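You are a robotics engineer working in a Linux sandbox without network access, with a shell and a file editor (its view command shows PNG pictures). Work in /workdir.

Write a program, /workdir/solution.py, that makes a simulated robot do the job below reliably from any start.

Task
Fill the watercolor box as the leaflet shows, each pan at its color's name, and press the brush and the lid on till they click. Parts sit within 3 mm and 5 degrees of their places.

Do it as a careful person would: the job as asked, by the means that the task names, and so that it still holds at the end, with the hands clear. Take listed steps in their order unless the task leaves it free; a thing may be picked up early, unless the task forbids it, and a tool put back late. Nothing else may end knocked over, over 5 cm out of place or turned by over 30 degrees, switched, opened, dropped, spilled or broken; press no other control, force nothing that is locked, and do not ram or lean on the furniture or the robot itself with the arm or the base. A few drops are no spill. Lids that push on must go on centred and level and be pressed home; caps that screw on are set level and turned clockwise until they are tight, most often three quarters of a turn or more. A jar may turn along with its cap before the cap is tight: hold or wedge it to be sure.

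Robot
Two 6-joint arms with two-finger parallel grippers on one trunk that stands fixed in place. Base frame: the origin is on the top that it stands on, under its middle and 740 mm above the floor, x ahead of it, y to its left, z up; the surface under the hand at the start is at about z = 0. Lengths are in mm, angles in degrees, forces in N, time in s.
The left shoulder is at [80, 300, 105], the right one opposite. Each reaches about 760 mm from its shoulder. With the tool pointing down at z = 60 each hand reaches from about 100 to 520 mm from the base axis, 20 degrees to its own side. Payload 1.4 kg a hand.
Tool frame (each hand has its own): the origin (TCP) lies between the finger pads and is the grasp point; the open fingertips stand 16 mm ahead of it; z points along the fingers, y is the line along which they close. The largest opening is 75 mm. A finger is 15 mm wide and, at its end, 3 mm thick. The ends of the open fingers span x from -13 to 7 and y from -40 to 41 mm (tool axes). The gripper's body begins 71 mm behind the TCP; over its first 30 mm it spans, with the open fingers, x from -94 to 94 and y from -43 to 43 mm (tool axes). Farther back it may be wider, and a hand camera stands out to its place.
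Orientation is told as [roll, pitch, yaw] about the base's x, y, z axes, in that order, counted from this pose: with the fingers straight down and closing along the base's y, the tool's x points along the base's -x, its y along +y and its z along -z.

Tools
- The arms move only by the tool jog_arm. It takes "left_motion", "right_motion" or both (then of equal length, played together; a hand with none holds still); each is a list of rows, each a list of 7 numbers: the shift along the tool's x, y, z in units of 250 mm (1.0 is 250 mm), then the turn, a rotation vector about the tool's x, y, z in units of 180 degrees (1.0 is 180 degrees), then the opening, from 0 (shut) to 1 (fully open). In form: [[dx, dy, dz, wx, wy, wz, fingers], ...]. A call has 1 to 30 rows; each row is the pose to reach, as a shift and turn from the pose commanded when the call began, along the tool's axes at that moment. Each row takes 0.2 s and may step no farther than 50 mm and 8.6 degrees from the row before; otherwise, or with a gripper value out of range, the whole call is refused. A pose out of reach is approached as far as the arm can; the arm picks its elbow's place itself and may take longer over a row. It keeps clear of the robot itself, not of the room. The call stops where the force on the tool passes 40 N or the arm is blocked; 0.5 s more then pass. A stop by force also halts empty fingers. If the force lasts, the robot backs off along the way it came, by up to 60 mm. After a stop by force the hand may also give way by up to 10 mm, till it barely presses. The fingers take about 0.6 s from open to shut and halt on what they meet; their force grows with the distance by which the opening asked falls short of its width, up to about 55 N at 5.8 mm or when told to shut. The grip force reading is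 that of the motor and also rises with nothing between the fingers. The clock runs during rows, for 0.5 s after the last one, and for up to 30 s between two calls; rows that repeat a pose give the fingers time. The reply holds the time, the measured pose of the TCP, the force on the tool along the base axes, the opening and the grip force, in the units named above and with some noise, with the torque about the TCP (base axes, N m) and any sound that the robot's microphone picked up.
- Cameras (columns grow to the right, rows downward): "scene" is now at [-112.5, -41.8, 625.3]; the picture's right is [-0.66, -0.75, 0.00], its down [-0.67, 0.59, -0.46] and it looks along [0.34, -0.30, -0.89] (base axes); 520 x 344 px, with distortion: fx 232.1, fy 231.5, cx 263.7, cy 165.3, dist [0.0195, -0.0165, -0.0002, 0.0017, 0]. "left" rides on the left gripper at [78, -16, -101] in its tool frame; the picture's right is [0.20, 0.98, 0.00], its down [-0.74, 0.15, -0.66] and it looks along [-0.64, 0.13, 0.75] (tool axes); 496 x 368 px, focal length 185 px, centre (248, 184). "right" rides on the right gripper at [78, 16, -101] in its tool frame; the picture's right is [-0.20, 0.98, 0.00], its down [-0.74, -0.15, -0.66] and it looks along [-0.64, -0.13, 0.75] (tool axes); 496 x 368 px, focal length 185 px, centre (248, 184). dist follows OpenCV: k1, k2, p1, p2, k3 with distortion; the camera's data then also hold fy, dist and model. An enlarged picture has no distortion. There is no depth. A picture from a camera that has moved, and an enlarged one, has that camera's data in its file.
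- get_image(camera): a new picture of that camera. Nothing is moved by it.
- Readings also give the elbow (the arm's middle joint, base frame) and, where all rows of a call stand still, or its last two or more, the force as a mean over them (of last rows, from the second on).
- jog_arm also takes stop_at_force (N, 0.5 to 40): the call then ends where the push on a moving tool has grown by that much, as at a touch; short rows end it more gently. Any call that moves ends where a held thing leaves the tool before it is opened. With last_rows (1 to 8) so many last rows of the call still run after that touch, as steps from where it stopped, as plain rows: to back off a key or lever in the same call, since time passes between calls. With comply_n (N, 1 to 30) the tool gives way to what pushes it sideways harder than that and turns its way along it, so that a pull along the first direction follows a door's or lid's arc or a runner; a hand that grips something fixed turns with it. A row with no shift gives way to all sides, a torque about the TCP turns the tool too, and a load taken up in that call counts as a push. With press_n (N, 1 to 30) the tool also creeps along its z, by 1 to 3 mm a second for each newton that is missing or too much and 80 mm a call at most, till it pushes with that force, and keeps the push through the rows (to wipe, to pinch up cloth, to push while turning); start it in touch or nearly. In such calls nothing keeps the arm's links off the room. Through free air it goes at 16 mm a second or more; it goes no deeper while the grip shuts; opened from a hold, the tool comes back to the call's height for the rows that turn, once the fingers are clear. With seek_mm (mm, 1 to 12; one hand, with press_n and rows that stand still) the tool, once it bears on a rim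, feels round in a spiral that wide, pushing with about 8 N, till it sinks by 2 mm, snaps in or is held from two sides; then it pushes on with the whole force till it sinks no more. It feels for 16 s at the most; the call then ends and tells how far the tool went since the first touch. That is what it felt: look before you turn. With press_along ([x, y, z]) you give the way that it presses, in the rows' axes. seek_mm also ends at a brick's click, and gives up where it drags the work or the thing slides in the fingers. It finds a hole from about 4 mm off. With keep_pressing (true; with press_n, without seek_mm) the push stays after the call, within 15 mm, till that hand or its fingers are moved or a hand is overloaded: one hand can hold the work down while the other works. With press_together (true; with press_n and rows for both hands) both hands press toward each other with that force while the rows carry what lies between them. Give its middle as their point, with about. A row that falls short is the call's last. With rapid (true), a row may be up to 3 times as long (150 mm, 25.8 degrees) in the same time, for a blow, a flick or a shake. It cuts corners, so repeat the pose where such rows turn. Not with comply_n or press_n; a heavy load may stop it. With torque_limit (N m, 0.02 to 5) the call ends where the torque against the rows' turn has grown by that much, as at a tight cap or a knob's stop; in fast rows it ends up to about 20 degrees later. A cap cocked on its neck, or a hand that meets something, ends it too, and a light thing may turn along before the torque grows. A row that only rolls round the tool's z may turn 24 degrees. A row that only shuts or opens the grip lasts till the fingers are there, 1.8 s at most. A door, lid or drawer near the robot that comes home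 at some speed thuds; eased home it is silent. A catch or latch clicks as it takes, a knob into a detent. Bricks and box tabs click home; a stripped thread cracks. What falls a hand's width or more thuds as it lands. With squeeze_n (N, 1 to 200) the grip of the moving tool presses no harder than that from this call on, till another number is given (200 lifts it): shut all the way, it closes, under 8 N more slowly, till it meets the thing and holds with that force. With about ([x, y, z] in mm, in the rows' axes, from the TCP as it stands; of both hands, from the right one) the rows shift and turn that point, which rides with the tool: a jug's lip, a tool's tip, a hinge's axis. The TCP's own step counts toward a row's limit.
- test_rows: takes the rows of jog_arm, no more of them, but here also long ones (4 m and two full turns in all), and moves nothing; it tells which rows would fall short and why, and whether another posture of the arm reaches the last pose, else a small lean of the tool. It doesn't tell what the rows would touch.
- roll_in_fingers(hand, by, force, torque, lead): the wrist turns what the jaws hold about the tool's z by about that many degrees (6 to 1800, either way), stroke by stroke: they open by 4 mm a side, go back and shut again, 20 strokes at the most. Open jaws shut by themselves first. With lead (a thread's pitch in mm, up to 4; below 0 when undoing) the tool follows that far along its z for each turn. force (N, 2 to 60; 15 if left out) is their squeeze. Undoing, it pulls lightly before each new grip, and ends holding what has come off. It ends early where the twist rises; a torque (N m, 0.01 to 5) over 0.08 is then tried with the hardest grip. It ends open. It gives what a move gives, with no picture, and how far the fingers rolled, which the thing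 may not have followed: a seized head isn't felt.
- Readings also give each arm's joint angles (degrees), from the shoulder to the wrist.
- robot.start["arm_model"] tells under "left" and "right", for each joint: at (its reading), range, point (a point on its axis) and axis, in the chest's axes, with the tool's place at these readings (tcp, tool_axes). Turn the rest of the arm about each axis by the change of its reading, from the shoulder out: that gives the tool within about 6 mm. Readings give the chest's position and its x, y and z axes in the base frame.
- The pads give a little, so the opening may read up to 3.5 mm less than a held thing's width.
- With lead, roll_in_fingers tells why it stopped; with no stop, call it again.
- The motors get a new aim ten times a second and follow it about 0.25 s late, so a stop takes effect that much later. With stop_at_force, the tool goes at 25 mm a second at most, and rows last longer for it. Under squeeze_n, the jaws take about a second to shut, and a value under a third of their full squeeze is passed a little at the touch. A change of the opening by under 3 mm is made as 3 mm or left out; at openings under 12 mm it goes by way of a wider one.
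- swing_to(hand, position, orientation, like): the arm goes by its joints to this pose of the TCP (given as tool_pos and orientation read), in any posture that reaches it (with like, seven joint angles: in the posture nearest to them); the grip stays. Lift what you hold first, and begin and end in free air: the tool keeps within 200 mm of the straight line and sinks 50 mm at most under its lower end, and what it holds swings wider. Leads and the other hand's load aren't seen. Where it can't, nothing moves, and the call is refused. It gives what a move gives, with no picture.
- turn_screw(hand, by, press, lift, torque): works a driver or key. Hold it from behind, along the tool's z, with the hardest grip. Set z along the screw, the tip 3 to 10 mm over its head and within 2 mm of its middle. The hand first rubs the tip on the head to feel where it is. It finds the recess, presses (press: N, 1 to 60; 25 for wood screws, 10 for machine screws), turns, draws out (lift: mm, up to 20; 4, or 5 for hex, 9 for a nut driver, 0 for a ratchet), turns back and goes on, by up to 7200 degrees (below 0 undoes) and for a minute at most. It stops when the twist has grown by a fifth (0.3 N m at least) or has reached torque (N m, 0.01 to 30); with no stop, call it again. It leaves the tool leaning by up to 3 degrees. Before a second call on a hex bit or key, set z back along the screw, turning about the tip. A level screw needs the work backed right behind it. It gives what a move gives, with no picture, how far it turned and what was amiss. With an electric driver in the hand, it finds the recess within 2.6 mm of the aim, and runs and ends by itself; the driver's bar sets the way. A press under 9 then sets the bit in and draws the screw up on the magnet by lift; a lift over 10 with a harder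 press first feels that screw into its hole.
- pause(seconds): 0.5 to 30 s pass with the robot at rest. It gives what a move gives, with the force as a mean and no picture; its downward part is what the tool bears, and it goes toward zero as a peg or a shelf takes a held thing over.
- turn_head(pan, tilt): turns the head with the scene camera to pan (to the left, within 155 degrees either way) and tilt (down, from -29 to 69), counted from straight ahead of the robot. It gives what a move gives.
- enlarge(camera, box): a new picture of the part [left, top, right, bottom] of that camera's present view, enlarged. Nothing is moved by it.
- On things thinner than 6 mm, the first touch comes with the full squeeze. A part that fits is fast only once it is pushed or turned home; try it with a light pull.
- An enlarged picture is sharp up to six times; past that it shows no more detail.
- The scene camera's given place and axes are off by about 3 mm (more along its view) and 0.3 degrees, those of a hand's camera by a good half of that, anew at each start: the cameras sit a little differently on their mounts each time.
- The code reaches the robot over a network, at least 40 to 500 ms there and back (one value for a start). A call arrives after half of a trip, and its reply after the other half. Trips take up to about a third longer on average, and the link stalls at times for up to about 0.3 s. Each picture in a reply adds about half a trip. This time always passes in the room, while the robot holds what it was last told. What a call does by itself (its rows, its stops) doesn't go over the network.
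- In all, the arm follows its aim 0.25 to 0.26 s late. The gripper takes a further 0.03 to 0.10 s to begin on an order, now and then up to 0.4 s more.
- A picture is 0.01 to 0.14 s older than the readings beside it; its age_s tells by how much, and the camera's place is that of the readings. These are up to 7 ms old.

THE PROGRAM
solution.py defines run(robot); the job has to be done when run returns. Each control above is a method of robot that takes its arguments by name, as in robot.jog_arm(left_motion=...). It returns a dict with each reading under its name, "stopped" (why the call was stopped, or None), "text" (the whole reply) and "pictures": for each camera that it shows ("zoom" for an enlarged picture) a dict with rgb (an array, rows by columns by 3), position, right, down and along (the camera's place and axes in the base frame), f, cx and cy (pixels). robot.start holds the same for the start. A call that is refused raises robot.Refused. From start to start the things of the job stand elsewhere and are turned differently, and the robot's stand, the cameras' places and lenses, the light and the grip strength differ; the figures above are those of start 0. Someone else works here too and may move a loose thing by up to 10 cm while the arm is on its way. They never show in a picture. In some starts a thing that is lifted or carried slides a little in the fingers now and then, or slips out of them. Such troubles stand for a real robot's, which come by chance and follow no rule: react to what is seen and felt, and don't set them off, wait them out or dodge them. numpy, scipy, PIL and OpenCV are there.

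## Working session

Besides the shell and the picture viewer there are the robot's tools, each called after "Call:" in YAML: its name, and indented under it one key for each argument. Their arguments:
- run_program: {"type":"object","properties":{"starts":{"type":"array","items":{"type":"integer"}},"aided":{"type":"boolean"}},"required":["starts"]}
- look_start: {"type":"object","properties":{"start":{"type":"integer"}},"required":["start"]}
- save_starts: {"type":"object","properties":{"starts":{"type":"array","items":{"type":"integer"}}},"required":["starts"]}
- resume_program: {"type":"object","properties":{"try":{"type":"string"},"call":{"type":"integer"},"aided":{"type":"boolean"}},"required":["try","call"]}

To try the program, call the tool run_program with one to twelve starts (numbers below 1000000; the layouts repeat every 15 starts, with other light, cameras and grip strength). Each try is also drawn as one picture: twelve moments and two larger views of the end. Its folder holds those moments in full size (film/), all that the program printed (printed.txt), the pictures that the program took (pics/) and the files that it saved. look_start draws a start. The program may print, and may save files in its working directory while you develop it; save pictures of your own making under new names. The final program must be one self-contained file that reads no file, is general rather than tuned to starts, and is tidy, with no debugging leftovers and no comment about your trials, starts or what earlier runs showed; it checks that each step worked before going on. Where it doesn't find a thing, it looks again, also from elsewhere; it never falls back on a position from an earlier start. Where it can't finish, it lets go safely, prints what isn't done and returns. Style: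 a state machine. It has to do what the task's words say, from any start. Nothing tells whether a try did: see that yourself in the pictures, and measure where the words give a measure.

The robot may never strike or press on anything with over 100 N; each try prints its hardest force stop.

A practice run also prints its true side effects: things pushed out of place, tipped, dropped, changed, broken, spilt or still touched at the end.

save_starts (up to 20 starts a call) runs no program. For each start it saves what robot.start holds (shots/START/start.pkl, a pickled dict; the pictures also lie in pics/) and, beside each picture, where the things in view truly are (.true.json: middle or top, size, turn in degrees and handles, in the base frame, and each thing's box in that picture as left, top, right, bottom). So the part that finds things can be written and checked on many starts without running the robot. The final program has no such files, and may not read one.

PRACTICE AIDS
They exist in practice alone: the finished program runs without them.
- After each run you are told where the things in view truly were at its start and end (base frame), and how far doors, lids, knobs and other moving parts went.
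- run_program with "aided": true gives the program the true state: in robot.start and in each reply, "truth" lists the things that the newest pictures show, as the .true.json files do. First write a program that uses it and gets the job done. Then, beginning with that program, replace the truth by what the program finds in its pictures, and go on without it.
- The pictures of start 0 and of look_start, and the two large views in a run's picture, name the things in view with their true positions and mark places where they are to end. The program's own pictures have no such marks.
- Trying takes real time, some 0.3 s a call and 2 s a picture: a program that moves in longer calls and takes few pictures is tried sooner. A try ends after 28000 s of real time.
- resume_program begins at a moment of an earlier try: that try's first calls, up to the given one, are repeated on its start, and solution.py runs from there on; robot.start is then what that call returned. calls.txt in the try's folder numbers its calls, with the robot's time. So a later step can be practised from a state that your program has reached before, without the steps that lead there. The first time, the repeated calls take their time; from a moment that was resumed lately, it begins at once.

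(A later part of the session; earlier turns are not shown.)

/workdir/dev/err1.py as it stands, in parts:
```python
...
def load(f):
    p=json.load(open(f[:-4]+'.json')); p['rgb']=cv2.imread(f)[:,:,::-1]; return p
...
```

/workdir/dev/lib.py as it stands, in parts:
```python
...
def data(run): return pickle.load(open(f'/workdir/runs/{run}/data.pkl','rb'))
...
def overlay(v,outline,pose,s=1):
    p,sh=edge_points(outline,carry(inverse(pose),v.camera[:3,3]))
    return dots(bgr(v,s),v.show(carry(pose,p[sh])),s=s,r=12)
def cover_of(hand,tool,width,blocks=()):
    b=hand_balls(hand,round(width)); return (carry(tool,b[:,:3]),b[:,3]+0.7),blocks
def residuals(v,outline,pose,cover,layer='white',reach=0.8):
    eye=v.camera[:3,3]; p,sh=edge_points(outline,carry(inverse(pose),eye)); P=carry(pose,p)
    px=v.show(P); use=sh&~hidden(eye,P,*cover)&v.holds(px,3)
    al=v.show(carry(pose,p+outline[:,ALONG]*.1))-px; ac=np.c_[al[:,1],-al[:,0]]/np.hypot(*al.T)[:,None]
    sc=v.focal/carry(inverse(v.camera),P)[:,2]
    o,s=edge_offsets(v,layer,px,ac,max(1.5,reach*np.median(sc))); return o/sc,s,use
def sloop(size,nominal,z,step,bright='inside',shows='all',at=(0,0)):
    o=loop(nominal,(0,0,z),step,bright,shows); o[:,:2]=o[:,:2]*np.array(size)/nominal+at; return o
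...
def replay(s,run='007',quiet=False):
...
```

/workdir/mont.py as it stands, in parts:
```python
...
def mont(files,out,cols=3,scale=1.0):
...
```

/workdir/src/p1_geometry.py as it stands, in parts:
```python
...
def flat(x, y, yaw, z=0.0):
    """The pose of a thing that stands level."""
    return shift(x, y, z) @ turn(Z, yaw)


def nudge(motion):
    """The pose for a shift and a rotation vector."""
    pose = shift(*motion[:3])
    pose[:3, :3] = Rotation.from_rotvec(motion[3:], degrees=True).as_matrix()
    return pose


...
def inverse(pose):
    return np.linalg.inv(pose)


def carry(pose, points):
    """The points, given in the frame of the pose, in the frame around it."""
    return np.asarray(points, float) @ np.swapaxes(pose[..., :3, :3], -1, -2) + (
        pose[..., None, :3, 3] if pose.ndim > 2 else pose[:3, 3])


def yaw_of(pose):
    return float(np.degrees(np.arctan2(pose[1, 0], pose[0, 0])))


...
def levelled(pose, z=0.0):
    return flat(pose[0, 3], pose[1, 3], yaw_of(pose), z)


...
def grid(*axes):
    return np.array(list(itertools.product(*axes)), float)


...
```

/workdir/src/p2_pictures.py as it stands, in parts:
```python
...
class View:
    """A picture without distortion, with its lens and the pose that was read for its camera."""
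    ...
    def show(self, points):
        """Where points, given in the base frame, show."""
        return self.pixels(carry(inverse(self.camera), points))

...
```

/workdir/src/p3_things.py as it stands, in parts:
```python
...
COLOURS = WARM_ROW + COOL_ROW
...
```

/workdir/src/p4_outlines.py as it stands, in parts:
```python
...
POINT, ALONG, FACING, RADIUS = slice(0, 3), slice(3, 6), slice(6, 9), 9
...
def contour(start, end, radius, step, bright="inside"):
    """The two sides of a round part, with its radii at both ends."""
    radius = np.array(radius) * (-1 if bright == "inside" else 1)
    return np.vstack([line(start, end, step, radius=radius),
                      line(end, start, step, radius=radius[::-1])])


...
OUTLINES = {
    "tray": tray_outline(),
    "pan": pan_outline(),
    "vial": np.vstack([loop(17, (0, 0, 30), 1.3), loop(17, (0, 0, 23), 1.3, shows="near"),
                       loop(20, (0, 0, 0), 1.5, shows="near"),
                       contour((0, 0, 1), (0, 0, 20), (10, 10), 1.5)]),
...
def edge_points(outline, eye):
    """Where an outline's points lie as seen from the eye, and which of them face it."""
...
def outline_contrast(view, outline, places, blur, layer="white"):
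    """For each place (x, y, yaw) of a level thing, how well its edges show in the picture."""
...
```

View /workdir/start0/pics/000_scene.png

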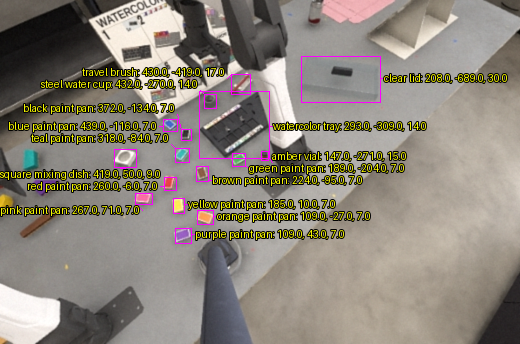

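```bash
cd /workdir; ls runs/010_start0 runs/010_start0/film | head -50; cat runs/010_start0/printed.txt | cut -c1-200 | head -120; python3 -c "
import json
d=json.load(open('shots/0/pics/000_scene.true.json'))
for t in d['things']: print(json.dumps(t)[:330])
print([k for k in d])
"
```

```text
runs/010_start0:
arms.pkl
calls.txt
data.pkl
film
film.png
pics
printed.txt
solution.py

runs/010_start0/film:
00_0s.png
01_24s.png
02_47s.png
03_79s.png
04_103s.png
05_131s.png
06_160s.png
07_205s.png
08_254s.png
09_317s.png
10_395s.png
11_466s.png
tips True [-1.16 -0.74  0.4 ]
tips True [-0.22 -0.03 -2.5 ]
orange 24 0.0
orange see 1.00 [-0.13 -2.01  0.43 -0.71 -0.04 -0.48]
 grasp None [-1.67  0.53  0.61  0.24  0.07 -0.19] w 23.0 37.2 [0.8 1.1 0.6]
 held 0.93 [-0.3  -0.2   0.55 -0.39 -0.48 -0.05] tool [ 1.53 -0.05 21.71]
 held 0.88 [ 0.   -0.14  0.16 -0.23 -0.08  0.04] tool [ 1.67 -0.05 21.55]
  try0 h225 L[3. 3. 3. 3.] e[-0.85  0.56] None 0.73 [-0.35 -0.87  1.02  0.27 -0.69  0.1 ] F [-0.7 -0.1  5.8] true [-1.  -1.  -0.2]
 held 0.82 [-0.04 -0.12  0.14 -0.01  0.03 -0.  ] tool [ 1.79 -0.01 21.41]
 end [8.0, 22.0] 0 [293.0, -309.0, 14.0] -90.0
pink 24 0.0
pink see 1.00 [-0.51 -0.78  0.69  0.58  0.19 -0.63]
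 grasp None [ 0.55  0.17  0.04 -0.01  0.29  0.02] w 23.0 37.4 [0.7 1.5 0.2]
 held 0.90 [ 0.12 -0.14  0.3  -0.36 -0.29 -0.3 ] tool [-1.13  0.01 22.39]
 held 0.86 [-0.01 -0.16  0.22 -0.13 -0.02  0.01] tool [-0.97  0.03 22.16]
  try0 h135 L[4. 4. 4. 4.] e[0.03 0.55] None 0.70 [-0.15 -0.82  0.71 -0.63 -0.63 -0.25] F [2.9 0.3 7.1] true [-1.   0.  -0.2]
 held 0.83 [ 0.    0.05 -0.05  0.13  0.04 -0.08] tool [-1.03  0.02 22.22]
 end [8.0, 22.0] 0 [293.0, -309.0, 14.0] -90.0
yellow 36 0.0
yellow see 1.00 [ 0.12  0.35 -0.68  0.08 -0.49 -0.62]
 grasp None [ 0.88  0.43  0.69  0.1   0.35 -0.25] w 35.1 32.7 [-1.  -2.5  1.6]
 held 0.99 [-0.98  0.4   0.31 -0.16  0.48  0.05] tool [-0.51  0.   21.84]
 held 1.00 [ 0.01  0.01  0.03  0.02 -0.19 -0.02] tool [-0.52  0.01 21.81]
  try0 h315 L[2. 2. 0. 2.] e[-0.9  -0.42] None 0.67 [-1.38 -0.07  2.44 -0.02  1.43  0.18] F [-2.7 -1.1  5.7] true [ 0.   0.  -0.2]
 held 1.00 [-0.16  0.03  0.22  0.09  0.02  0.01] tool [-0.35  0.05 21.59]
 end [8.0, 22.0] 0 [293.0, -309.0, 14.0] -90.0
red 36 0.0
red see 1.00 [-0.42  0.12 -0.24 -0.15  0.16  0.06]
 grasp None [ 0.54 -1.    0.78  0.26  0.35  0.19] w 35.1 32.8 [1.  1.9 2.2]
 held 0.98 [-0.25 -1.02  0.23 -0.26  0.16 -0.07] tool [-0.71  0.07 21.79]
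 held 0.87 [-0.05  0.02  0.12  0.02 -0.03 -0.03] tool [-0.65  0.1  21.67]
  try0 h135 L[ 2.  2. -2.  2.] e[0.46 0.12] None 0.86 [-3.52  1.49  6.58  0.67  1.83  0.05] F [-1.1  4.7 19.8] true [-3.   2.   4.8]
 held 1.00 [-0.17 -0.04  0.04 -0.2   0.94  0.02] tool [-0.48  0.06 21.63]
  try1 h135 L[ 0.  1. -2.  1.] e[-0.75 -0.2 ] None 0.84 [-0.64  0.5   1.63  0.33  1.01  0.15] F [1.5 1.7 7.8] true [ 0.   1.  -0.2]
 held 0.98 [-0.11 -0.03  0.1  -0.12  0.57 -0.02] tool [-0.37  0.03 21.53]
 end [8.0, 22.0] 0 [293.0, -309.0, 14.0] -90.0
purple 36 0.0
purple see 1.00 [ 1.1   0.67  0.16  0.2  -0.23 -0.25]
 grasp None [ 0.32 -0.01 -0.95 -0.31 -0.15 -0.26] w 35.1 33.4 [-0.4 -0.5 -0.2]
 held 0.98 [ 0.1  -0.05  0.42 -0.24  0.16  0.31] tool [-0.47  0.   23.45]
 held 1.00 [-0.03 -0.03 -0.03 -0.15  0.16 -0.1 ] tool [-0.44 -0.03 23.48]
  try0 h45 L[4. 4. 4. 4.] e[-0.23  0.72] None 0.79 [-0.81 -0.27  1.54 -0.5   0.45  0.1 ] F [ 2.3 -2.4  8.5] true [-1.   0.  -0.2]
 held 0.88 [-0.17  0.01  0.15 -0.01  0.14  0.03] tool [-0.27 -0.02 23.32]
 end [8.0, 22.0] 0 [293.0, -309.0, 14.0] -90.0
teal 24 0.0
teal see 1.00 [ 0.35 -0.39  0.41  0.24  0.15 -0.15]
 grasp None [ 1.81  1.05  0.16 -0.23  0.34 -0.1 ] w 23.2 32.7 [-0.3  0.9  0.4]
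 held 1.00 [-0.91 -0.35 -0.02 -0.3   0.09 -0.24] tool [-1.26 -0.03 22.76]
 held 0.99 [-0.03 -0.09  0.21  0.09  0.07  0.11] tool [-1.17 -0.   22.55]
  try0 h135 L[3. 3. 3. 3.] e[0.98 0.1 ] None 0.65 [ 2.56 -2.    6.42 -0.29 -1.    0.1 ] F [ 2.5  1.6 23.2] true [ 2.  -1.   4.8]
 held 1.00 [ 0.09 -0.01  0.31  0.38 -0.59  0.14] tool [-1.16 -0.09 22.24]
  try1 h135 L[1. 1. 1. 1.] e[-0.44 -0.85] None 0.68 [ 2.34 -2.01  6.56 -0.36 -1.11  0.33] F [ 4.6  2.3 22.2] true [ 2.  -1.   4.8]
 held 1.00 [ 0.09  0.08  0.14  0.45 -0.5   0.04] tool [-1.24 -0.18 22.1 ]
  try2 h225 L[1. 2. 2. 1.] e[-0.11 -0.05] None 0.66 [ 1.99  1.79  6.74  0.98 -0.75  0.47] F [ 1.3 -0.6 25.3] true [2.  2.  5.8]
 held 1.00 [ 0.03  0.03  0.18 -0.69  0.14 -0.02] tool [-1.27 -0.2  21.92]
  try3 h135 L[-1. -1. -0. -1.] e[-0.9  -0.67] None 0.67 [ 2.21 -3.98  6.85 -0.79 -0.35  0.12] F [ 4.   0.5 26.7] true [ 2.  -3.   5.8]
 held 1.00 [-0.   -0.02  0.23  0.53 -0.13 -0.08] tool [-1.24 -0.19 21.69]
 end [14.0, 28.0] 0 [293.0, -309.0, 14.0] -90.0
brown 24 0.0
brown see 1.00 [ 0.74  0.67  0.69 -0.5  -0.21 -0.22]
 grasp None [ 1.28  0.24 -1.66  0.06  0.17  0.09] w 23.2 32.9 [-0.8 -1.3  0.2]
 held 0.96 [-0.44 -0.97  0.26 -0.17 -0.29 -0.32] tool [ 0.17  0.03 23.7 ]
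 held 0.98 [-0.   -0.11  0.1  -0.24 -0.01  0.08] tool [ 0.28  0.03 23.6 ]
  try0 h45 L[5. 5. 5. 5.] e[ 0.65 -0.64] None 0.70 [ 0.3  -0.81  0.76 -0.62  0.64 -0.06] F [ 2.3 -0.7  6.7] true [ 0.   0.  -0.2]
 held 1.00 [ 0.02 -0.09 -0.01 -0.25 -0.1  -0.04] tool [ 0.37  0.01 23.61]
 end [8.0, 22.0] 0 [293.0, -309.0, 14.0] -90.0
blue 36 0.0
blue see 1.00 [-0.57  0.03  0.1   0.03 -0.14 -0.15]
 grasp None [ 0.35 -0.16 -1.11 -0.39  0.09 -0.01] w 35.1 32.7 [-0.9 -0.5  0.1]
 held 1.00 [-0.73  0.03  0.24 -0.17  0.3  -0.17] tool [-0.46  0.03 22.95]
 held 0.98 [-0.03 -0.02  0.13 -0.08 -0.14  0.02] tool [-0.43  0.01 22.82]
  try0 h45 L[   4.    1. -100.    3.] e[-0.48 -0.91] None 0.76 [-0.92 -0.31  0.84 -0.93  0.96  0.1 ] F [2.  0.3 6.4] true [ 0.  -1.  -0.2]
 held 1.00 [-0.08 -0.    0.05 -0.02  0.12 -0.05] tool [-0.36  0.01 22.77]
 end [8.0, 22.0] 0 [293.0, -309.0, 14.0] -90.0
green 36 0.0
green see 1.00 [ 0.45 -0.33  0.74  0.25 -0.3   0.3 ]
 grasp None [-0.35 -0.01 -1.15  0.07  0.04  0.14] w 35.1 32.8 [ 0.1  0.2 -0.5]
 held 0.98 [ 0.05  0.28  0.27 -0.1   0.19 -0.09] tool [ 0.01  0.13 23.3 ]
 held 0.89 [ 0.    0.02  0.1   0.   -0.09  0.02] tool [ 0.01  0.15 23.2 ]
  try0 h45 L[4. 0. 4. 4.] e[ 0.14 -0.87] None 0.70 [-0.51  2.25  5.27  0.39 -0.46  0.2 ] F [ 0.8  4.3 22.4] true [0.  3.  3.8]
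 held 1.00 [ 0.13  0.14  0.35  1.09  0.83 -0.75] tool [-0.12  0.29 22.86]
  try1 h225 L[ 2. -1.  2.  2.] e[0.78 0.86] None 0.78 [-0.59 -0.12  1.79  0.37  0.77  0.03] F [-1.4  1.2 11.1] true [0.  0.  0.8]
 held 1.00 [-0.16  0.13  0.15  0.52  0.25  0.24] tool [ 0.03  0.41 22.7 ]
 end [8.0, 22.0] 0 [293.0, -309.0, 14.0] -90.0
black 36 0.0
black see 1.00 [-0.83 -0.48 -0.06  0.04 -0.17  0.44]
 grasp None [ 1.84  0.42 -1.21 -0.    0.39  0.3 ] w 35.1 37.2 [-2.6 -1.8  0.3]
 held 0.98 [ 0.38  0.17  0.5  -0.22  0.38 -0.58] tool [-1.74 -0.   23.69]
 held 1.00 [-0.07  0.01  0.11 -0.06  0.05 -0.04] tool [-1.67  0.01 23.59]
  try0 h45 L[5. 4. 4. 4.] e[0.24 0.02] None 0.82 [-2.98 -2.63  6.58 -0.3   1.7   0.05] F [-0.5 -4.7 22.3] true [-2.  -3.   5.8]
 held 1.00 [ 0.11 -0.03  0.39 -0.27 -0.87  0.41] tool [-1.77 -0.02 23.2 ]
  try1 h135 L[3. 3. 2. 2.] e[-0.4   0.31] None 0.48 [ 2.04 -3.03  3.39 -2.47 -2.63  1.02] F [-0.8 -4.2 25. ] true [ 2.  -3.   5.8]
 held 1.00 [ 0.3  -0.08  0.48 -0.36 -0.55  0.21] tool [-2.06 -0.1  22.72]
  try2 h135 L[3. 3. 2. 1.] e[-0.45  0.05] None 0.80 [ 0.67 -2.78  5.95 -1.05  0.23 -0.06] F [ 0.2 -4.5 24.6] true [ 1.  -3.   4.8]
 held 1.00 [ 0.17 -0.09  0.62 -0.42 -0.13  0.11] tool [-2.22 -0.18 22.09]
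  try3 h135 L[ 0. -0. -1. -1.] e[-0.25 -0.26] None 0.80 [ 2.36 -2.67  6.63 -0.51 -0.12 -0.19] F [ 0.1 -4.5 24.5] true [ 2.  -3.   5.8]
 held 1.00 [ 0.08 -0.01  0.26 -0.04 -0.14 -0.14] tool [-2.29 -0.19 21.83]
 end [14.0, 28.0] 0 [293.0, -309.0, 14.0] -90.0
vial 20 0.0
vial see 0.90 [-0.47 -0.07  0.53 -0.68  1.02  1.27]
 grasp None [  4.98 -23.64 -47.17  -0.34  -0.84  98.61] w 0.0 7.9 [2.8 1.  1.2]
 held 0.92 [-0.15 -0.3   0.32 -0.54  0.76 -0.15] tool [24.23  0.86 70.88]
missed
dish 44 1.8
dish see 0.98 [ 0.34  2.53 -0.66  0.18  0.13 -0.28]
 grasp None [ 1.85  0.35  0.3   0.1   0.14 -0.13] w 43.2 32.8 [-1.9 -0.2 -0.1]
 held 0.84 [-0.41  0.08 -0.49  0.34  0.11 -0.45] tool [ 2.74  0.1  24.52]
 held 0.76 [ 0.25 -0.08 -0.12 -0.07  0.01 -0.07] tool [ 2.55  0.02 24.72]
  try0 h45 L[6. 6. 5. 5.] e[-0.14 -0.65] None 0.80 [-0.69 -0.4   0.51  0.9  -0.16  0.08] F [ 0.2 -0.2  6.1] true [ 0.   0.  -0.2]
 held 0.82 [ 0.21 -0.01  0.    0.01 -0.32  0.24] tool [ 2.35  0.01 24.79]
 end [8.0, 26.0] 0 [293.0, -309.0, 14.0] -90.0
cup 38 0.0
cup see 0.90 [-0.6  -0.39 -1.03  0.    0.15 -2.  ]
 grasp None [ 1.7   0.33 -0.87 -0.04  0.04 -0.19] w 37.0 32.9 [-0.9  0.2  0. ]
 held 0.88 [-2.03  0.12 -0.52  0.16  0.16  0.  ] tool [ 0.02 -0.22 29.31]
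 held 0.96 [ 0.38  0.01 -0.31  0.07 -0.33  0.  ] tool [-0.36 -0.2  29.62]
  try0 h135 L[10. 11. 10. 10.] e[-0.77  0.32] None 0.90 [ 1.22 -0.43  1.28  0.24  0.7   0.32] F [-0.3  3.7  8.7] true [1.  0.3 1.8]
 held 0.88 [-0.14 -0.04  0.22 -0.12 -0.05 -0.  ] tool [-0.22 -0.25 29.4 ]
 end [8.0, 38.0] 3 [293.0, -309.0, 14.0] -90.0
real 723
{"name": "watercolor tray", "centre": [293.0, -309.0, 14.0], "size": [262.0, 142.0, 28.0], "yaw": -90.0, "tilt": 0, "foot_top_z": [0.0, 28.0], "box": [199, 91, 269, 158]}
{"name": "yellow paint pan", "centre": [185.0, 10.0, 7.0], "size": [24.0, 36.0, 14.0], "yaw": -116.0, "tilt": 0, "foot_top_z": [0.0, 14.0], "box": [173, 198, 184, 213]}
{"name": "orange paint pan", "centre": [109.0, -27.0, 7.0], "size": [24.0, 36.0, 14.0], "yaw": -58.0, "tilt": 0, "foot_top_z": [0.0, 14.0], "box": [197, 210, 213, 224]}
{"name": "red paint pan", "centre": [260.0, -6.0, 7.0], "size": [24.0, 36.0, 14.0], "yaw": 47.0, "tilt": 0, "foot_top_z": [0.0, 14.0], "box": [164, 177, 176, 190]}
{"name": "pink paint pan", "centre": [267.0, 71.0, 7.0], "size": [24.0, 36.0, 14.0], "yaw": 133.0, "tilt": 0, "foot_top_z": [0.0, 14.0], "box": [135, 193, 152, 204]}
{"name": "purple paint pan", "centre": [109.0, 43.0, 7.0], "size": [24.0, 36.0, 14.0], "yaw": 160.0, "tilt": 0, "foot_top_z": [0.0, 14.0], "box": [175, 228, 191, 243]}
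{"name": "blue paint pan", "centre": [439.0, -116.0, 7.0], "size": [24.0, 36.0, 14.0], "yaw": -81.0, "tilt": 0, "foot_top_z": [0.0, 14.0], "box": [163, 119, 177, 131]}
{"name": "teal paint pan", "centre": [318.0, -84.0, 7.0], "size": [24.0, 36.0, 14.0], "yaw": -160.0, "tilt": 0, "foot_top_z": [0.0, 14.0], "box": [175, 148, 189, 162]}
{"name": "green paint pan", "centre": [189.0, -204.0, 7.0], "size": [24.0, 36.0, 14.0], "yaw": 171.0, "tilt": 0, "foot_top_z": [0.0, 14.0], "box": [232, 153, 245, 166]}
{"name": "brown paint pan", "centre": [224.0, -95.0, 7.0], "size": [24.0, 36.0, 14.0], "yaw": 74.0, "tilt": 0, "foot_top_z": [0.0, 14.0], "box": [196, 166, 208, 181]}
{"name": "black paint pan", "centre": [372.0, -134.0, 7.0], "size": [24.0, 36.0, 14.0], "yaw": -128.0, "tilt": 0, "foot_top_z": [0.0, 14.0], "box": [181, 129, 191, 140]}
{"name": "amber vial", "centre": [147.0, -271.0, 15.0], "size": [20.0, 20.0, 30.0], "yaw": 74.0, "tilt": 0, "foot_top_z": [0.0, 30.0], "box": [261, 151, 268, 160]}
{"name": "steel water cup", "centre": [432.0, -270.0, 14.0], "size": [38.0, 38.0, 28.0], "yaw": -76.0, "tilt": 0, "foot_top_z": [0.0, 28.0], "box": [204, 94, 216, 108]}
{"name": "square mixing dish", "centre": [419.0, 50.0, 9.0], "size": [44.0, 44.0, 18.0], "yaw": -57.0, "tilt": 0, "foot_top_z": [0.0, 18.0], "box": [114, 149, 136, 167]}
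{"name": "travel brush", "centre": [430.0, -419.0, 17.0], "size": [150.0, 10.0, 10.0], "yaw": -75.0, "tilt": 0, "foot_top_z": [12.0, 22.0], "box": [231, 74, 250, 94]}
{"name": "clear lid", "centre": [208.0, -689.0, 30.0], "size": [261.0, 141.0, 60.0], "yaw": 37.0, "tilt": 0, "foot_top_z": [0.0, 60.0], "box": [301, 56, 380, 102]}
['time_s', 'things']
```

```bash
cd /workdir/dev; cat > t.py <<'E'
from lib import *
ims=[]
for run in ('010_start0','010_start4'):
    D=data(run)
    for name in ('yellow','vial','dish','cup'):
        H=[d for d in D if d[0]=='held' and d[2]==name]
        if not H: continue
        for d in (H[0],H[-1]):
            v=View(*d[1]); k='pan' if name in COLOURS else name
            ims.append(overlay(v,OUTLINES[k],d[5]))
mont(ims,'/workdir/pics/a.png',4,0.8)
E
python3 t.py; cat ../mont.py; sed -n 1,200p ../runs/010_start4/printed.txt | grep -v "^ held" | cut -c1-170 | tail -42
```

```text
import sys,cv2,numpy as np
def mont(files,out,cols=3,scale=1.0):
    ims=[cv2.imread(f) if isinstance(f,str) else f for f in files]
    h=max(i.shape[0] for i in ims); w=max(i.shape[1] for i in ims)
    rows=(len(ims)+cols-1)//cols
    m=np.zeros((rows*h,cols*w,3),np.uint8)
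    for k,i in enumerate(ims):
        m[k//cols*h:k//cols*h+i.shape[0],k%cols*w:k%cols*w+i.shape[1]]=i
    if scale!=1: m=cv2.resize(m,None,fx=scale,fy=scale,interpolation=cv2.INTER_CUBIC if scale>1 else cv2.INTER_AREA)
    cv2.imwrite(out,m)
if __name__=='__main__':
    mont(sys.argv[4:],sys.argv[1],int(sys.argv[2]),float(sys.argv[3]))
 grasp None [ 0.83  0.84  0.57 -0.03  0.07  0.09] w 22.9 38.4 [2.2 3.5 3.4]
  try0 h135 L[5. 6. 4. 4.] e[ 0.11 -0.21] None 0.81 [ 2.52 -1.17  7.13 -0.47 -1.17 -0.21] F [-2.6 -0.8  9.2] true [3.3 0.6 4.8]
  try1 h45 L[4. 4. 3. 2.] e[-0.9   0.05] None 0.81 [-3.4  -1.5   7.22 -0.51 -0.28 -0.12] F [ 1.2  1.2 16.4] true [-2.7  0.9  5.8]
  try2 h135 L[3. 3. 2. 2.] e[-0.69  0.  ] None 0.61 [ 1.11 -0.17  6.01 -1.02  0.47 -0.19] F [-4.2 -2.5 19.6] true [1.4 1.7 3.8]
  try3 h135 L[ 2.  1. -0.  1.] e[-0.49  0.09] None 0.60 [ 0.77 -2.63  1.35 -1.8   0.94  0.25] F [-4.6  1.6 18. ] true [ 1.3 -0.3 -0.2]
 end [8.0, 22.0] 0 [503.0, -43.0, 14.0] 3.0
brown 24 0.4
brown see 1.00 [ 0.91 -0.55  0.86 -0.26 -0.38 -0.02]
 grasp None [ 1.95 -0.28  0.46  0.06 -0.35 -0.  ] w 23.0 39.9 [-2.9 -0.5  1.3]
  try0 h45 L[6. 5. 5. 5.] e[ 0.   -0.06] None 0.81 [ 3.1  -2.29  6.9  -0.88 -0.25 -0.08] F [ 2.  -0.3  9.6] true [ 2.5 -1.9  5.8]
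  try1 h135 L[4. 4. 3. 4.] e[ 0.  -0.7] None 0.82 [-1.35  2.42  6.96 -0.32  0.97 -0.35] F [ 0.3 -1.9 11.2] true [-2.2  2.4  5.8]
  try2 h45 L[4. 3. 3. 3.] e[ 0.64 -0.36] None 0.80 [-0.13 -0.87  0.68 -0.46 -0.38  0.09] F [3.2 1.6 5.2] true [-0.3  0.3 -0.2]
 end [8.0, 22.0] 0 [503.0, -42.0, 14.0] 3.0
TROUBLE AssertionError()
green 36 0.4
green see 0.99 [ 1.13  0.91  0.44  0.06  0.04 -0.29]
 grasp None [-0.59  2.19 -2.15 -0.33 -0.07 -0.2 ] w 34.9 38.0 [1.6 0.9 3.6]
  try0 h45 L[7. 6. 6. 7.] e[0.77 0.58] None 0.86 [-0.79  0.38  0.99 -0.82 -0.04  0.08] F [3.1 2.3 4.1] true [ 0.3  0.2 -0.2]
 end [8.0, 22.0] 0 [504.0, -42.0, 14.0] 3.0
black 36 1.8
black see 1.00 [ 0.45  0.06  0.4   0.07  0.26 -0.31]
 grasp None [-0.12 -1.15 -0.05  0.16  0.09 -0.09] w 34.9 37.4 [1.8 3.2 5.9]
  try0 h315 L[-100.    2.    4.    5.] e[ 0.34 -0.02] None 0.73 [-0.86  0.35  0.61  0.47  0.76  0.1 ] F [2.3 0.4 7.4] true [ 0.4  0.2 -0.2]
 end [8.0, 22.0] 0 [504.0, -42.0, 14.0] 3.0
vial 20 4.0
vial see 0.72 [-0.07 -1.47 -0.05 -0.28  0.14 -2.19]
 grasp None [-3.18 -0.45  0.91  0.24 -0.03 -0.37] w 18.5 37.2 [-0.8 -1.8 -0.3]
  try0 h315 L[-100.    7.    7.    7.] e[-0.98  0.91] None 0.63 [ 2.57 -0.93 -0.83  1.14 -0.7   0.22] F [8.1 4.2 2.8] true [-1.3 -0.  -0.2]
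 end [8.0, 38.0] 0 [504.0, -42.0, 14.0] 3.0
dish 44 4.0
dish see 0.97 [ 1.64  0.24 -2.71 -0.09 -0.24 -0.48]
 grasp None [-0.57 -1.36 -0.07  0.32 -0.24 -0.27] w 42.8 36.2 [-0.8  0.2  1.2]
  try0 h135 L[-100.    8.    8. -100.] e[ 0.7  -0.85] None 0.68 [ 4.21  2.57  2.9   0.97  0.11 -0.61] F [-8.4 -2.8  2.2] true [-0.2  5.   5.8]
TROUBLE Trouble('the right arm does not reach there')
cup 38 5.4
cup see 0.89 [ 0.93  0.52 -0.62  0.02 -0.34 -2.  ]
 grasp None [-1.53 -3.39 -0.97 -0.39 -0.44 -0.54] w 37.1 37.7 [0.  1.3 2.1]
  try0 h135 L[-100.    5.    3. -100.] e[0.36 0.03] None 0.46 [-3.7   2.71  5.37 -0.33 -0.43 -0.  ] F [-4.8 -1.  -1.1] true [-7.5  3.5  7.8]
  try1 h135 L[-100.    5.    5.   12.] e[ 0.25 -0.05] None 0.45 [-5.66  5.13  2.54 -0.59 -0.55  0.36] F [-5.8 -2.5 -0.4] true [-10.9   5.7   5.8]
 end [14.0, 42.0] 0 [504.0, -42.0, 14.0] 3.0
real 702
                                                                                                                                                                          
```

View /workdir/pics/a.png

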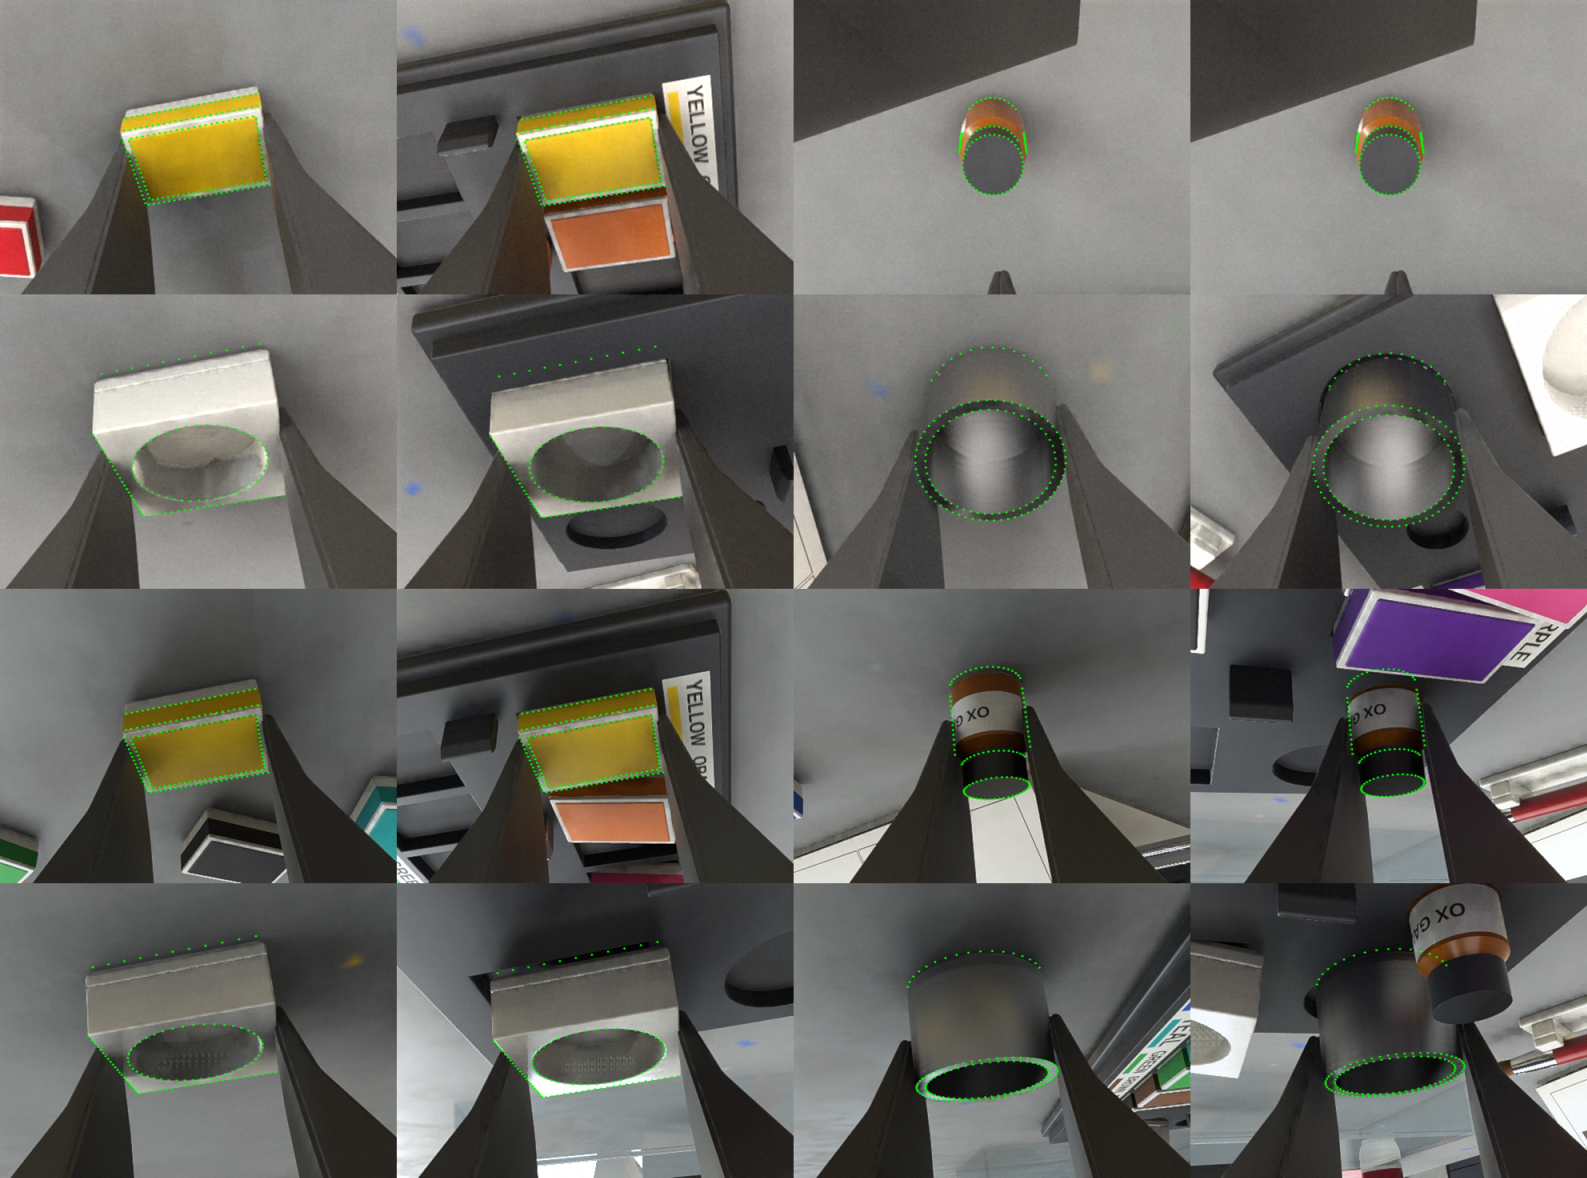

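```bash
cd /workdir/dev; cat > t.py <<'E'
from lib import *
ims=[]
D=data('010_start4')
idx=[i for i,d in enumerate(D) if d[0]=='tray']
print([(i,D[i][0][:4]) for i in range(len(D)-32,len(D))])
for i in (idx[-12],idx[-10],idx[-8],idx[-5],idx[-4],idx[-1]):
    d=D[i]; v=View(*d[1]); print(i,d[5],d[3],(inverse(d[4])@v.camera)[:3,3]); ims.append(overlay(v,OUTLINES['tray'],d[4],1.5))
mont(ims,'/workdir/pics/a.png',2,1)
E
python3 t.py
```

```text
[(94, 'held'), (95, 'blac'), (96, 'held'), (97, 'tray'), (98, 'held'), (99, 'tray'), (100, 'tray'), (101, 'held'), (102, 'vial'), (103, 'held'), (104, 'tray'), (105, 'held'), (106, 'tray'), (107, 'tray'), (108, 'held'), (109, 'dish'), (110, 'held'), (111, 'tray'), (112, 'held'), (113, 'tray'), (114, 'tray'), (115, 'held'), (116, 'cup'), (117, 'held'), (118, 'tray'), (119, 'held'), (120, 'tray'), (121, 'tray'), (122, 'held'), (123, 'tray'), (124, 'tray'), (125, 'held')]
100 0.7258064516129032 [26.63 46.63 59.4  53.96  5.81 26.21] [-99.12 -15.28 102.04]
106 0.6866952789699571 [ 26.89  57.3   39.11  55.16 -13.75   2.45] [-58.92 -24.63 100.66]
111 0.6870748299319728 [25.21 56.66 34.17 58.78  9.33 23.05] [-43.7  -13.64 119.32]
118 0.4024390243902439 [27.33 54.11 40.44 47.94 -5.26 -0.83] [-34.42 -24.96 110.95]
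120 0.39705882352941174 [28.86 54.12 47.78 39.52 -1.59 -3.26] [-22.87 -21.07  77.18]
124 0.4489795918367347 [27.57 53.48 49.19 39.59 -6.02 -0.81] [-33.38 -22.7   77.96]
```

View /workdir/pics/a.png

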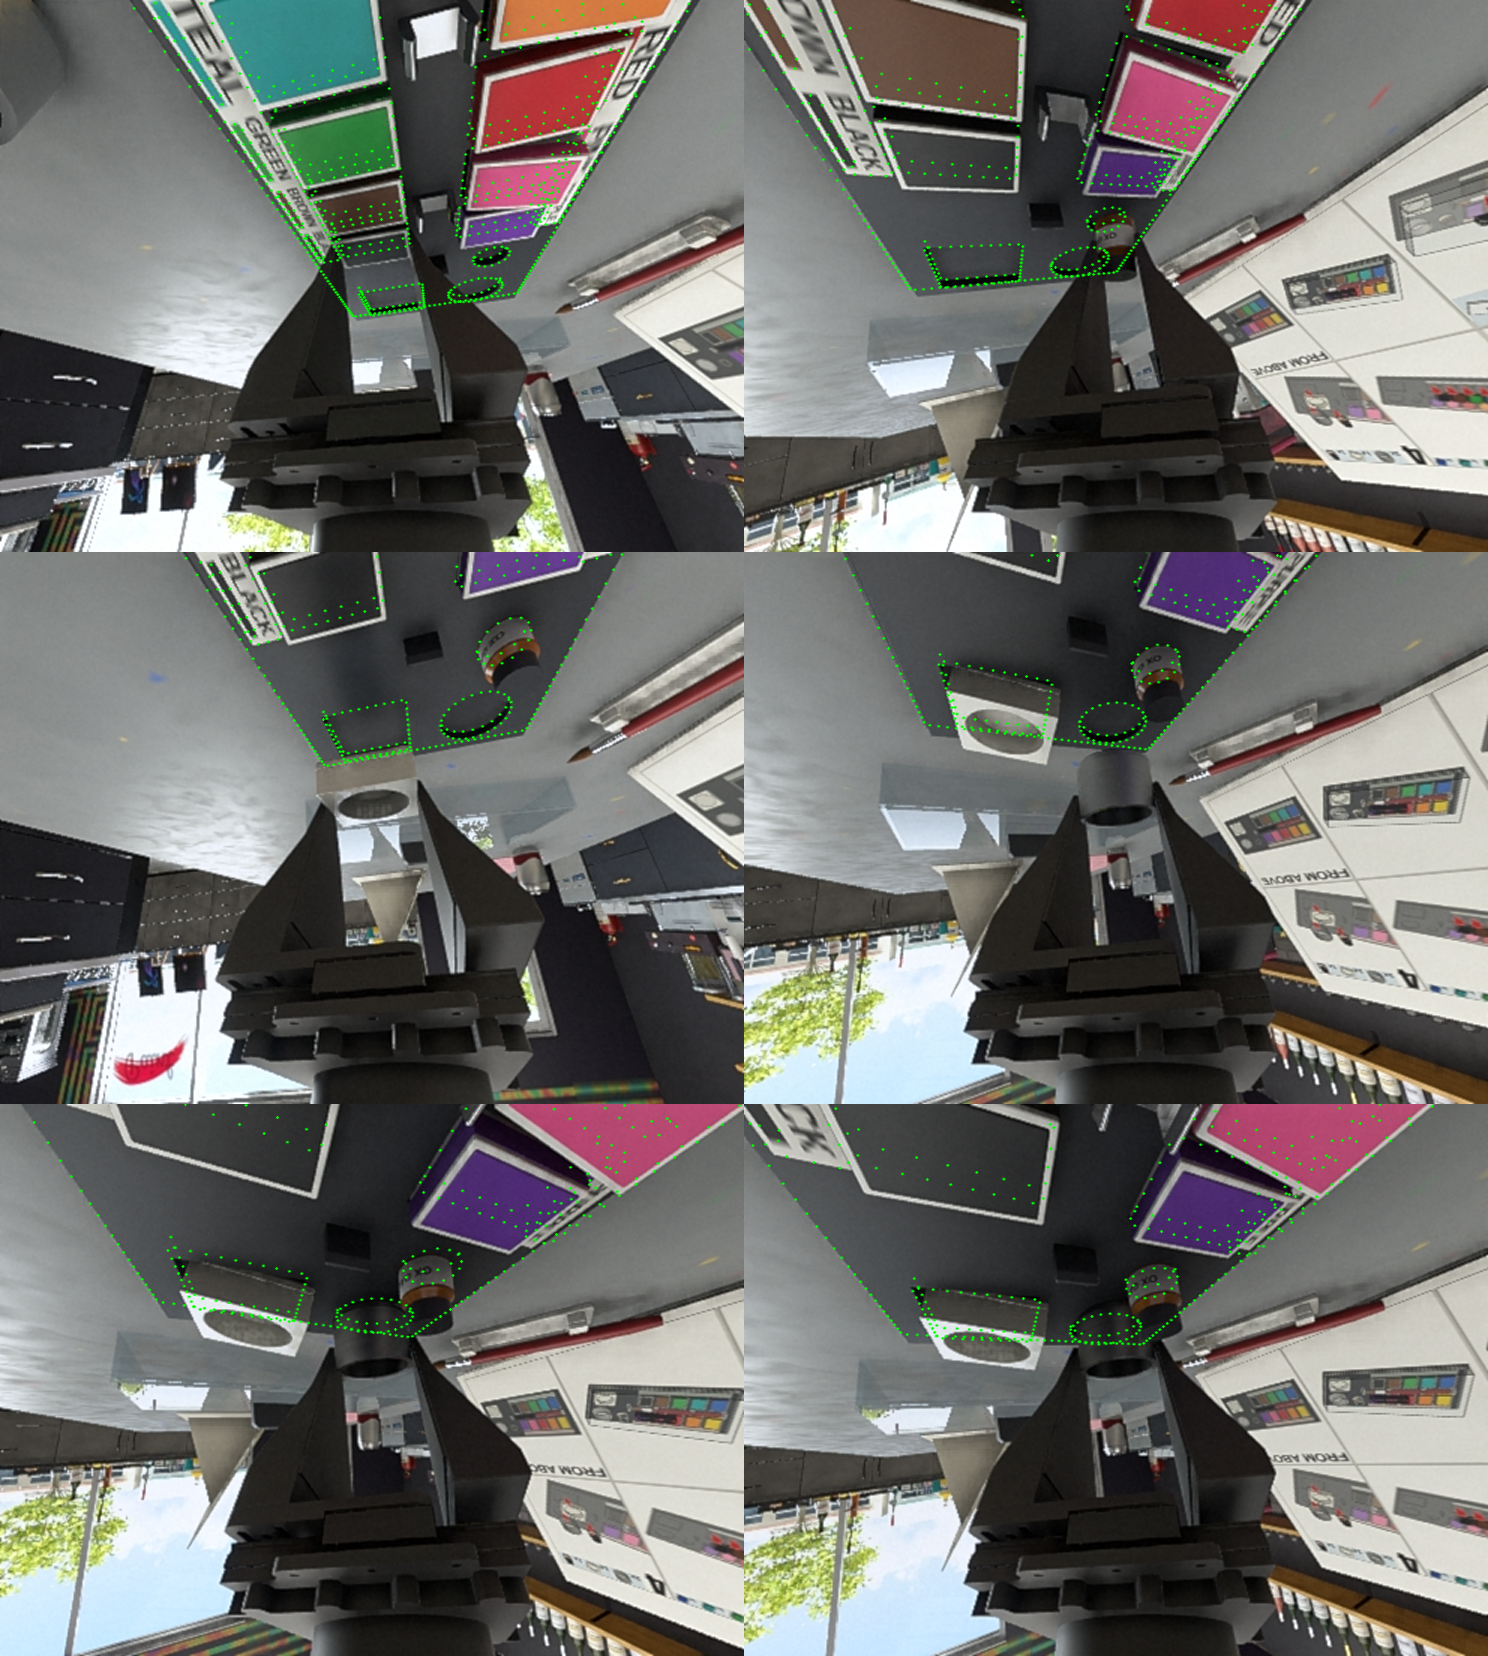

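```bash
cd /workdir/dev; cat > t.py <<'E'
from lib import *
ims=[]
for run in ('010_start0','010_start4'):
    D=data(run)
    for name in ('dish','cup'):
        H=[d for d in D if d[0]==name]; v=View(*H[0][1][0]); c=v.show(H[0][7][:3,3]+(0,0,10)).astype(int)
        ims.append(cv2.resize(np.ascontiguousarray(v.rgb[max(c[1]-115,0):c[1]+115,c[0]-130:c[0]+130,::-1]),None,fx=2,fy=2,interpolation=cv2.INTER_CUBIC))
        H=[d for d in D if d[0]=='held' and d[2]==name]; v=View(*H[1][1]); c=v.show(H[1][5][:3,3]+(0,0,10)).astype(int)
        ims.append(cv2.resize(np.ascontiguousarray(v.rgb[max(c[1]-140,0):c[1]+140,c[0]-160:c[0]+160,::-1]),None,fx=1.62,fy=1.62,interpolation=cv2.INTER_CUBIC))
mont(ims,'/workdir/pics/a.png',4,.9)
E
python3 t.py
```

```text
(no output)
```

View /workdir/pics/a.png

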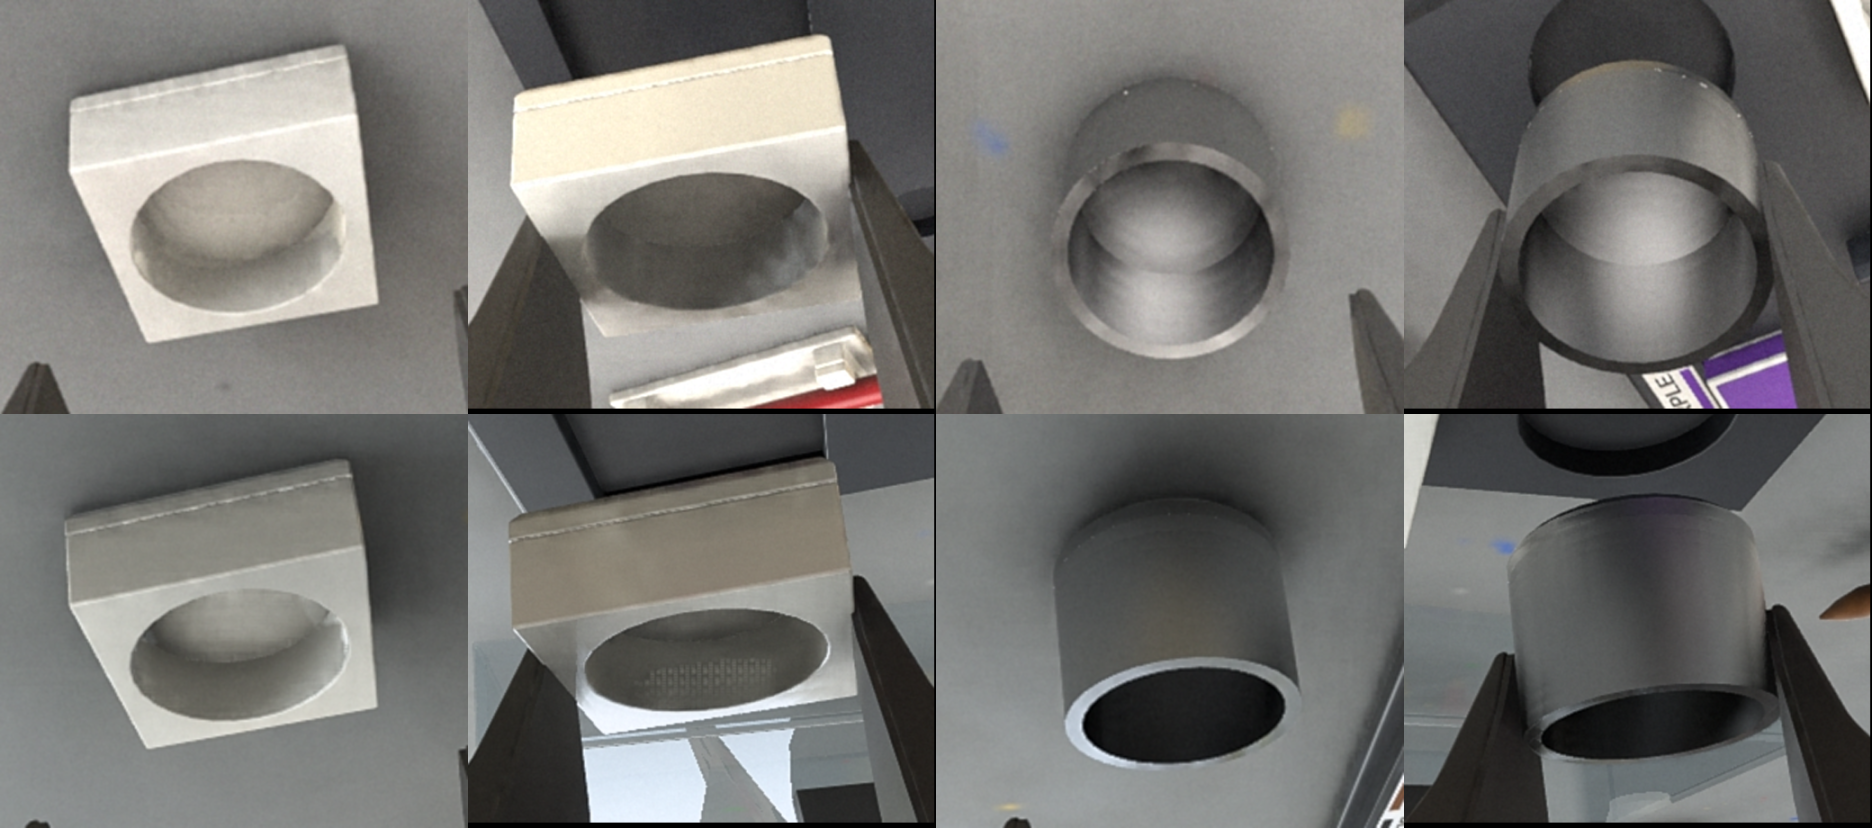

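```bash
cd /workdir/dev; cat >> lib.py <<'E'
def tune6(make,x0,obs,layer,reaches=(3,2,1.2,.8,.6,.5),wts=0.01):
    """obs: list of (view,pose,cover,spread6); free pose for each picture"""
    n=len(x0); x=np.r_[x0,np.zeros(6*len(obs))]; xi=x.copy(); W=np.r_[np.zeros(n)+wts,np.concatenate([0.5/np.array(o[3],float) for o in obs])]
    for reach in reaches:
        M=[]; O=make(x[:n])
        for k,(v,p0,cov,_) in enumerate(obs):
            pose=p0@nudge(x[n+6*k:n+6+6*k]); o,s,u=residuals(v,O,pose,cov,layer,reach); u&=s>0.15
            p,_=edge_points(O,carry(inverse(pose),v.camera[:3,3]))
            P=carry(pose,p); px=v.show(P); al=v.show(carry(pose,p+O[:,ALONG]*.1))-px; ac=np.c_[al[:,1],-al[:,0]]/np.hypot(*al.T)[:,None]
            sc=v.focal/carry(inverse(v.camera),P)[:,2]
            M.append((k,v,u,(px+ac*(o*sc)[:,None])[u],ac[u]))
        def f(y):
            O=make(y[:n]); out=[]
            for k,v,u,m,ac in M:
                pose=obs[k][1]@nudge(y[n+6*k:n+6+6*k]); p,_=edge_points(O[u],carry(inverse(pose),v.camera[:3,3]))
                out.append(((v.show(carry(pose,p))-m)*ac).sum(1))
            return np.concatenate(out+[(y-xi)*W])
        r=least_squares(f,x,loss='soft_l1',f_scale=.4,max_nfev=8); x=r.x
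    print(len(M),len(r.fun),np.median(abs(r.fun)).round(2),x[:n]); print(x[n:].reshape(-1,6).round(1))
    return x[:n],[o[1]@nudge(m) for o,m in zip(obs,x[n:].reshape(-1,6))]
E
cat > t.py <<'E'
from lib import *
def collect(name):
    obs=[]
    for run in ('010_start0','010_start4'):
        D=data(run)
        for d in D:
            if d[0]==name: obs.append((View(*d[1][0]),d[6],cover_of('right',d[4],d[5]),(3,3,2,.4,.4,2)))
        H=[d for d in D if d[0]=='held' and d[2]==name]
        for d in H[:1]: obs.append((View(*d[1]),levelled(d[5],d[5][2,3]),cover_of('right',d[3],d[4]),(3,3,2,.6,.6,2)))
    for s in (0,10):
        R=replay(s,quiet=True)
        if name in R: obs.append((R[name][0][-1],R[name][2],R[name][1],(3,3,2,.4,.4,2)))
    out=[]
    for v,p,c,sp in obs:
        O=OUTLINES[name]; pl=grid(np.arange(-6,6.1,.5),np.arange(-6,6.1,.5),(0,))+(*p[:2,3],yaw_of(p)); O2=O.copy(); O2[:,2]+=p[2,3]
        out.append((v,flat(*pl[outline_contrast(v,O2,pl,1.5,'colour').argmax()],p[2,3]),c,sp))
    return out
def dish(x): return np.vstack([sloop((44,44),(44,44),18,2,shows='far'),sloop((44,44),(44,44),x[3],2,shows='near'),sloop(x[0],36,18,2.5),sloop((x[2],x[2]),(44,44),x[1],2,shows='near')])
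def cup(x): return np.vstack([sloop(38,38,28,2),sloop(x[0],33,28,2),sloop(x[2],38,x[1],2,shows='near'),contour((0,0,3),(0,0,27),(x[3],x[3]),1.5),sloop(x[0],33,x[4],2,shows='far')[:]])
ims=[]
for name,make,x0,w in (('dish',dish,[36,2,44,18],[.01,.01,1,.01]),('cup',cup,[33,1,38,19,3],[.01,.01,1,.01,.01])):
    obs=collect(name); x,P=tune6(make,x0,obs,'colour',wts=np.array(w))
    ims+=[overlay(o[0],make(x),p) for o,p in zip(obs,P)]
mont(ims,'/workdir/pics/a.png',4,.9)
E
python3 t.py
```

```text
6 810 0.16 [35.92  0.01 40.29 18.21]
[[-0.4  0.3 -0.4  0.5  0.2 -0.2]
 [-0.5  0.1  0.4  0.2  0.7 -0. ]
 [ 3.2 -0.4 -2.7 -0.  -0.6 -0.4]
 [-0.  -0.   0.  -0.2  0.3 -0.2]
 [-0.2  0.7 -0.8  0.6  0.1  0.1]
 [ 0.4 -0.9 -0.6 -0.4 -0.2  0.3]]
6 938 0.13 [37.99 -3.52 43.95 19.26  0.03]
[[-12.1   2.4 -23.   -0.1  -0.1   0. ]
 [  8.4  -0.5  -8.1  -1.3  -4.6  -0.1]
 [  3.9  25.9 -12.8   0.1  -0.2  -0. ]
 [ 22.   -2.5  -6.   -0.3  -0.    0. ]
 [-12.3   2.5 -22.8   0.1  -0.   -0. ]
 [ -1.9 -12.4 -23.2  -0.3  -0.    0. ]]
```

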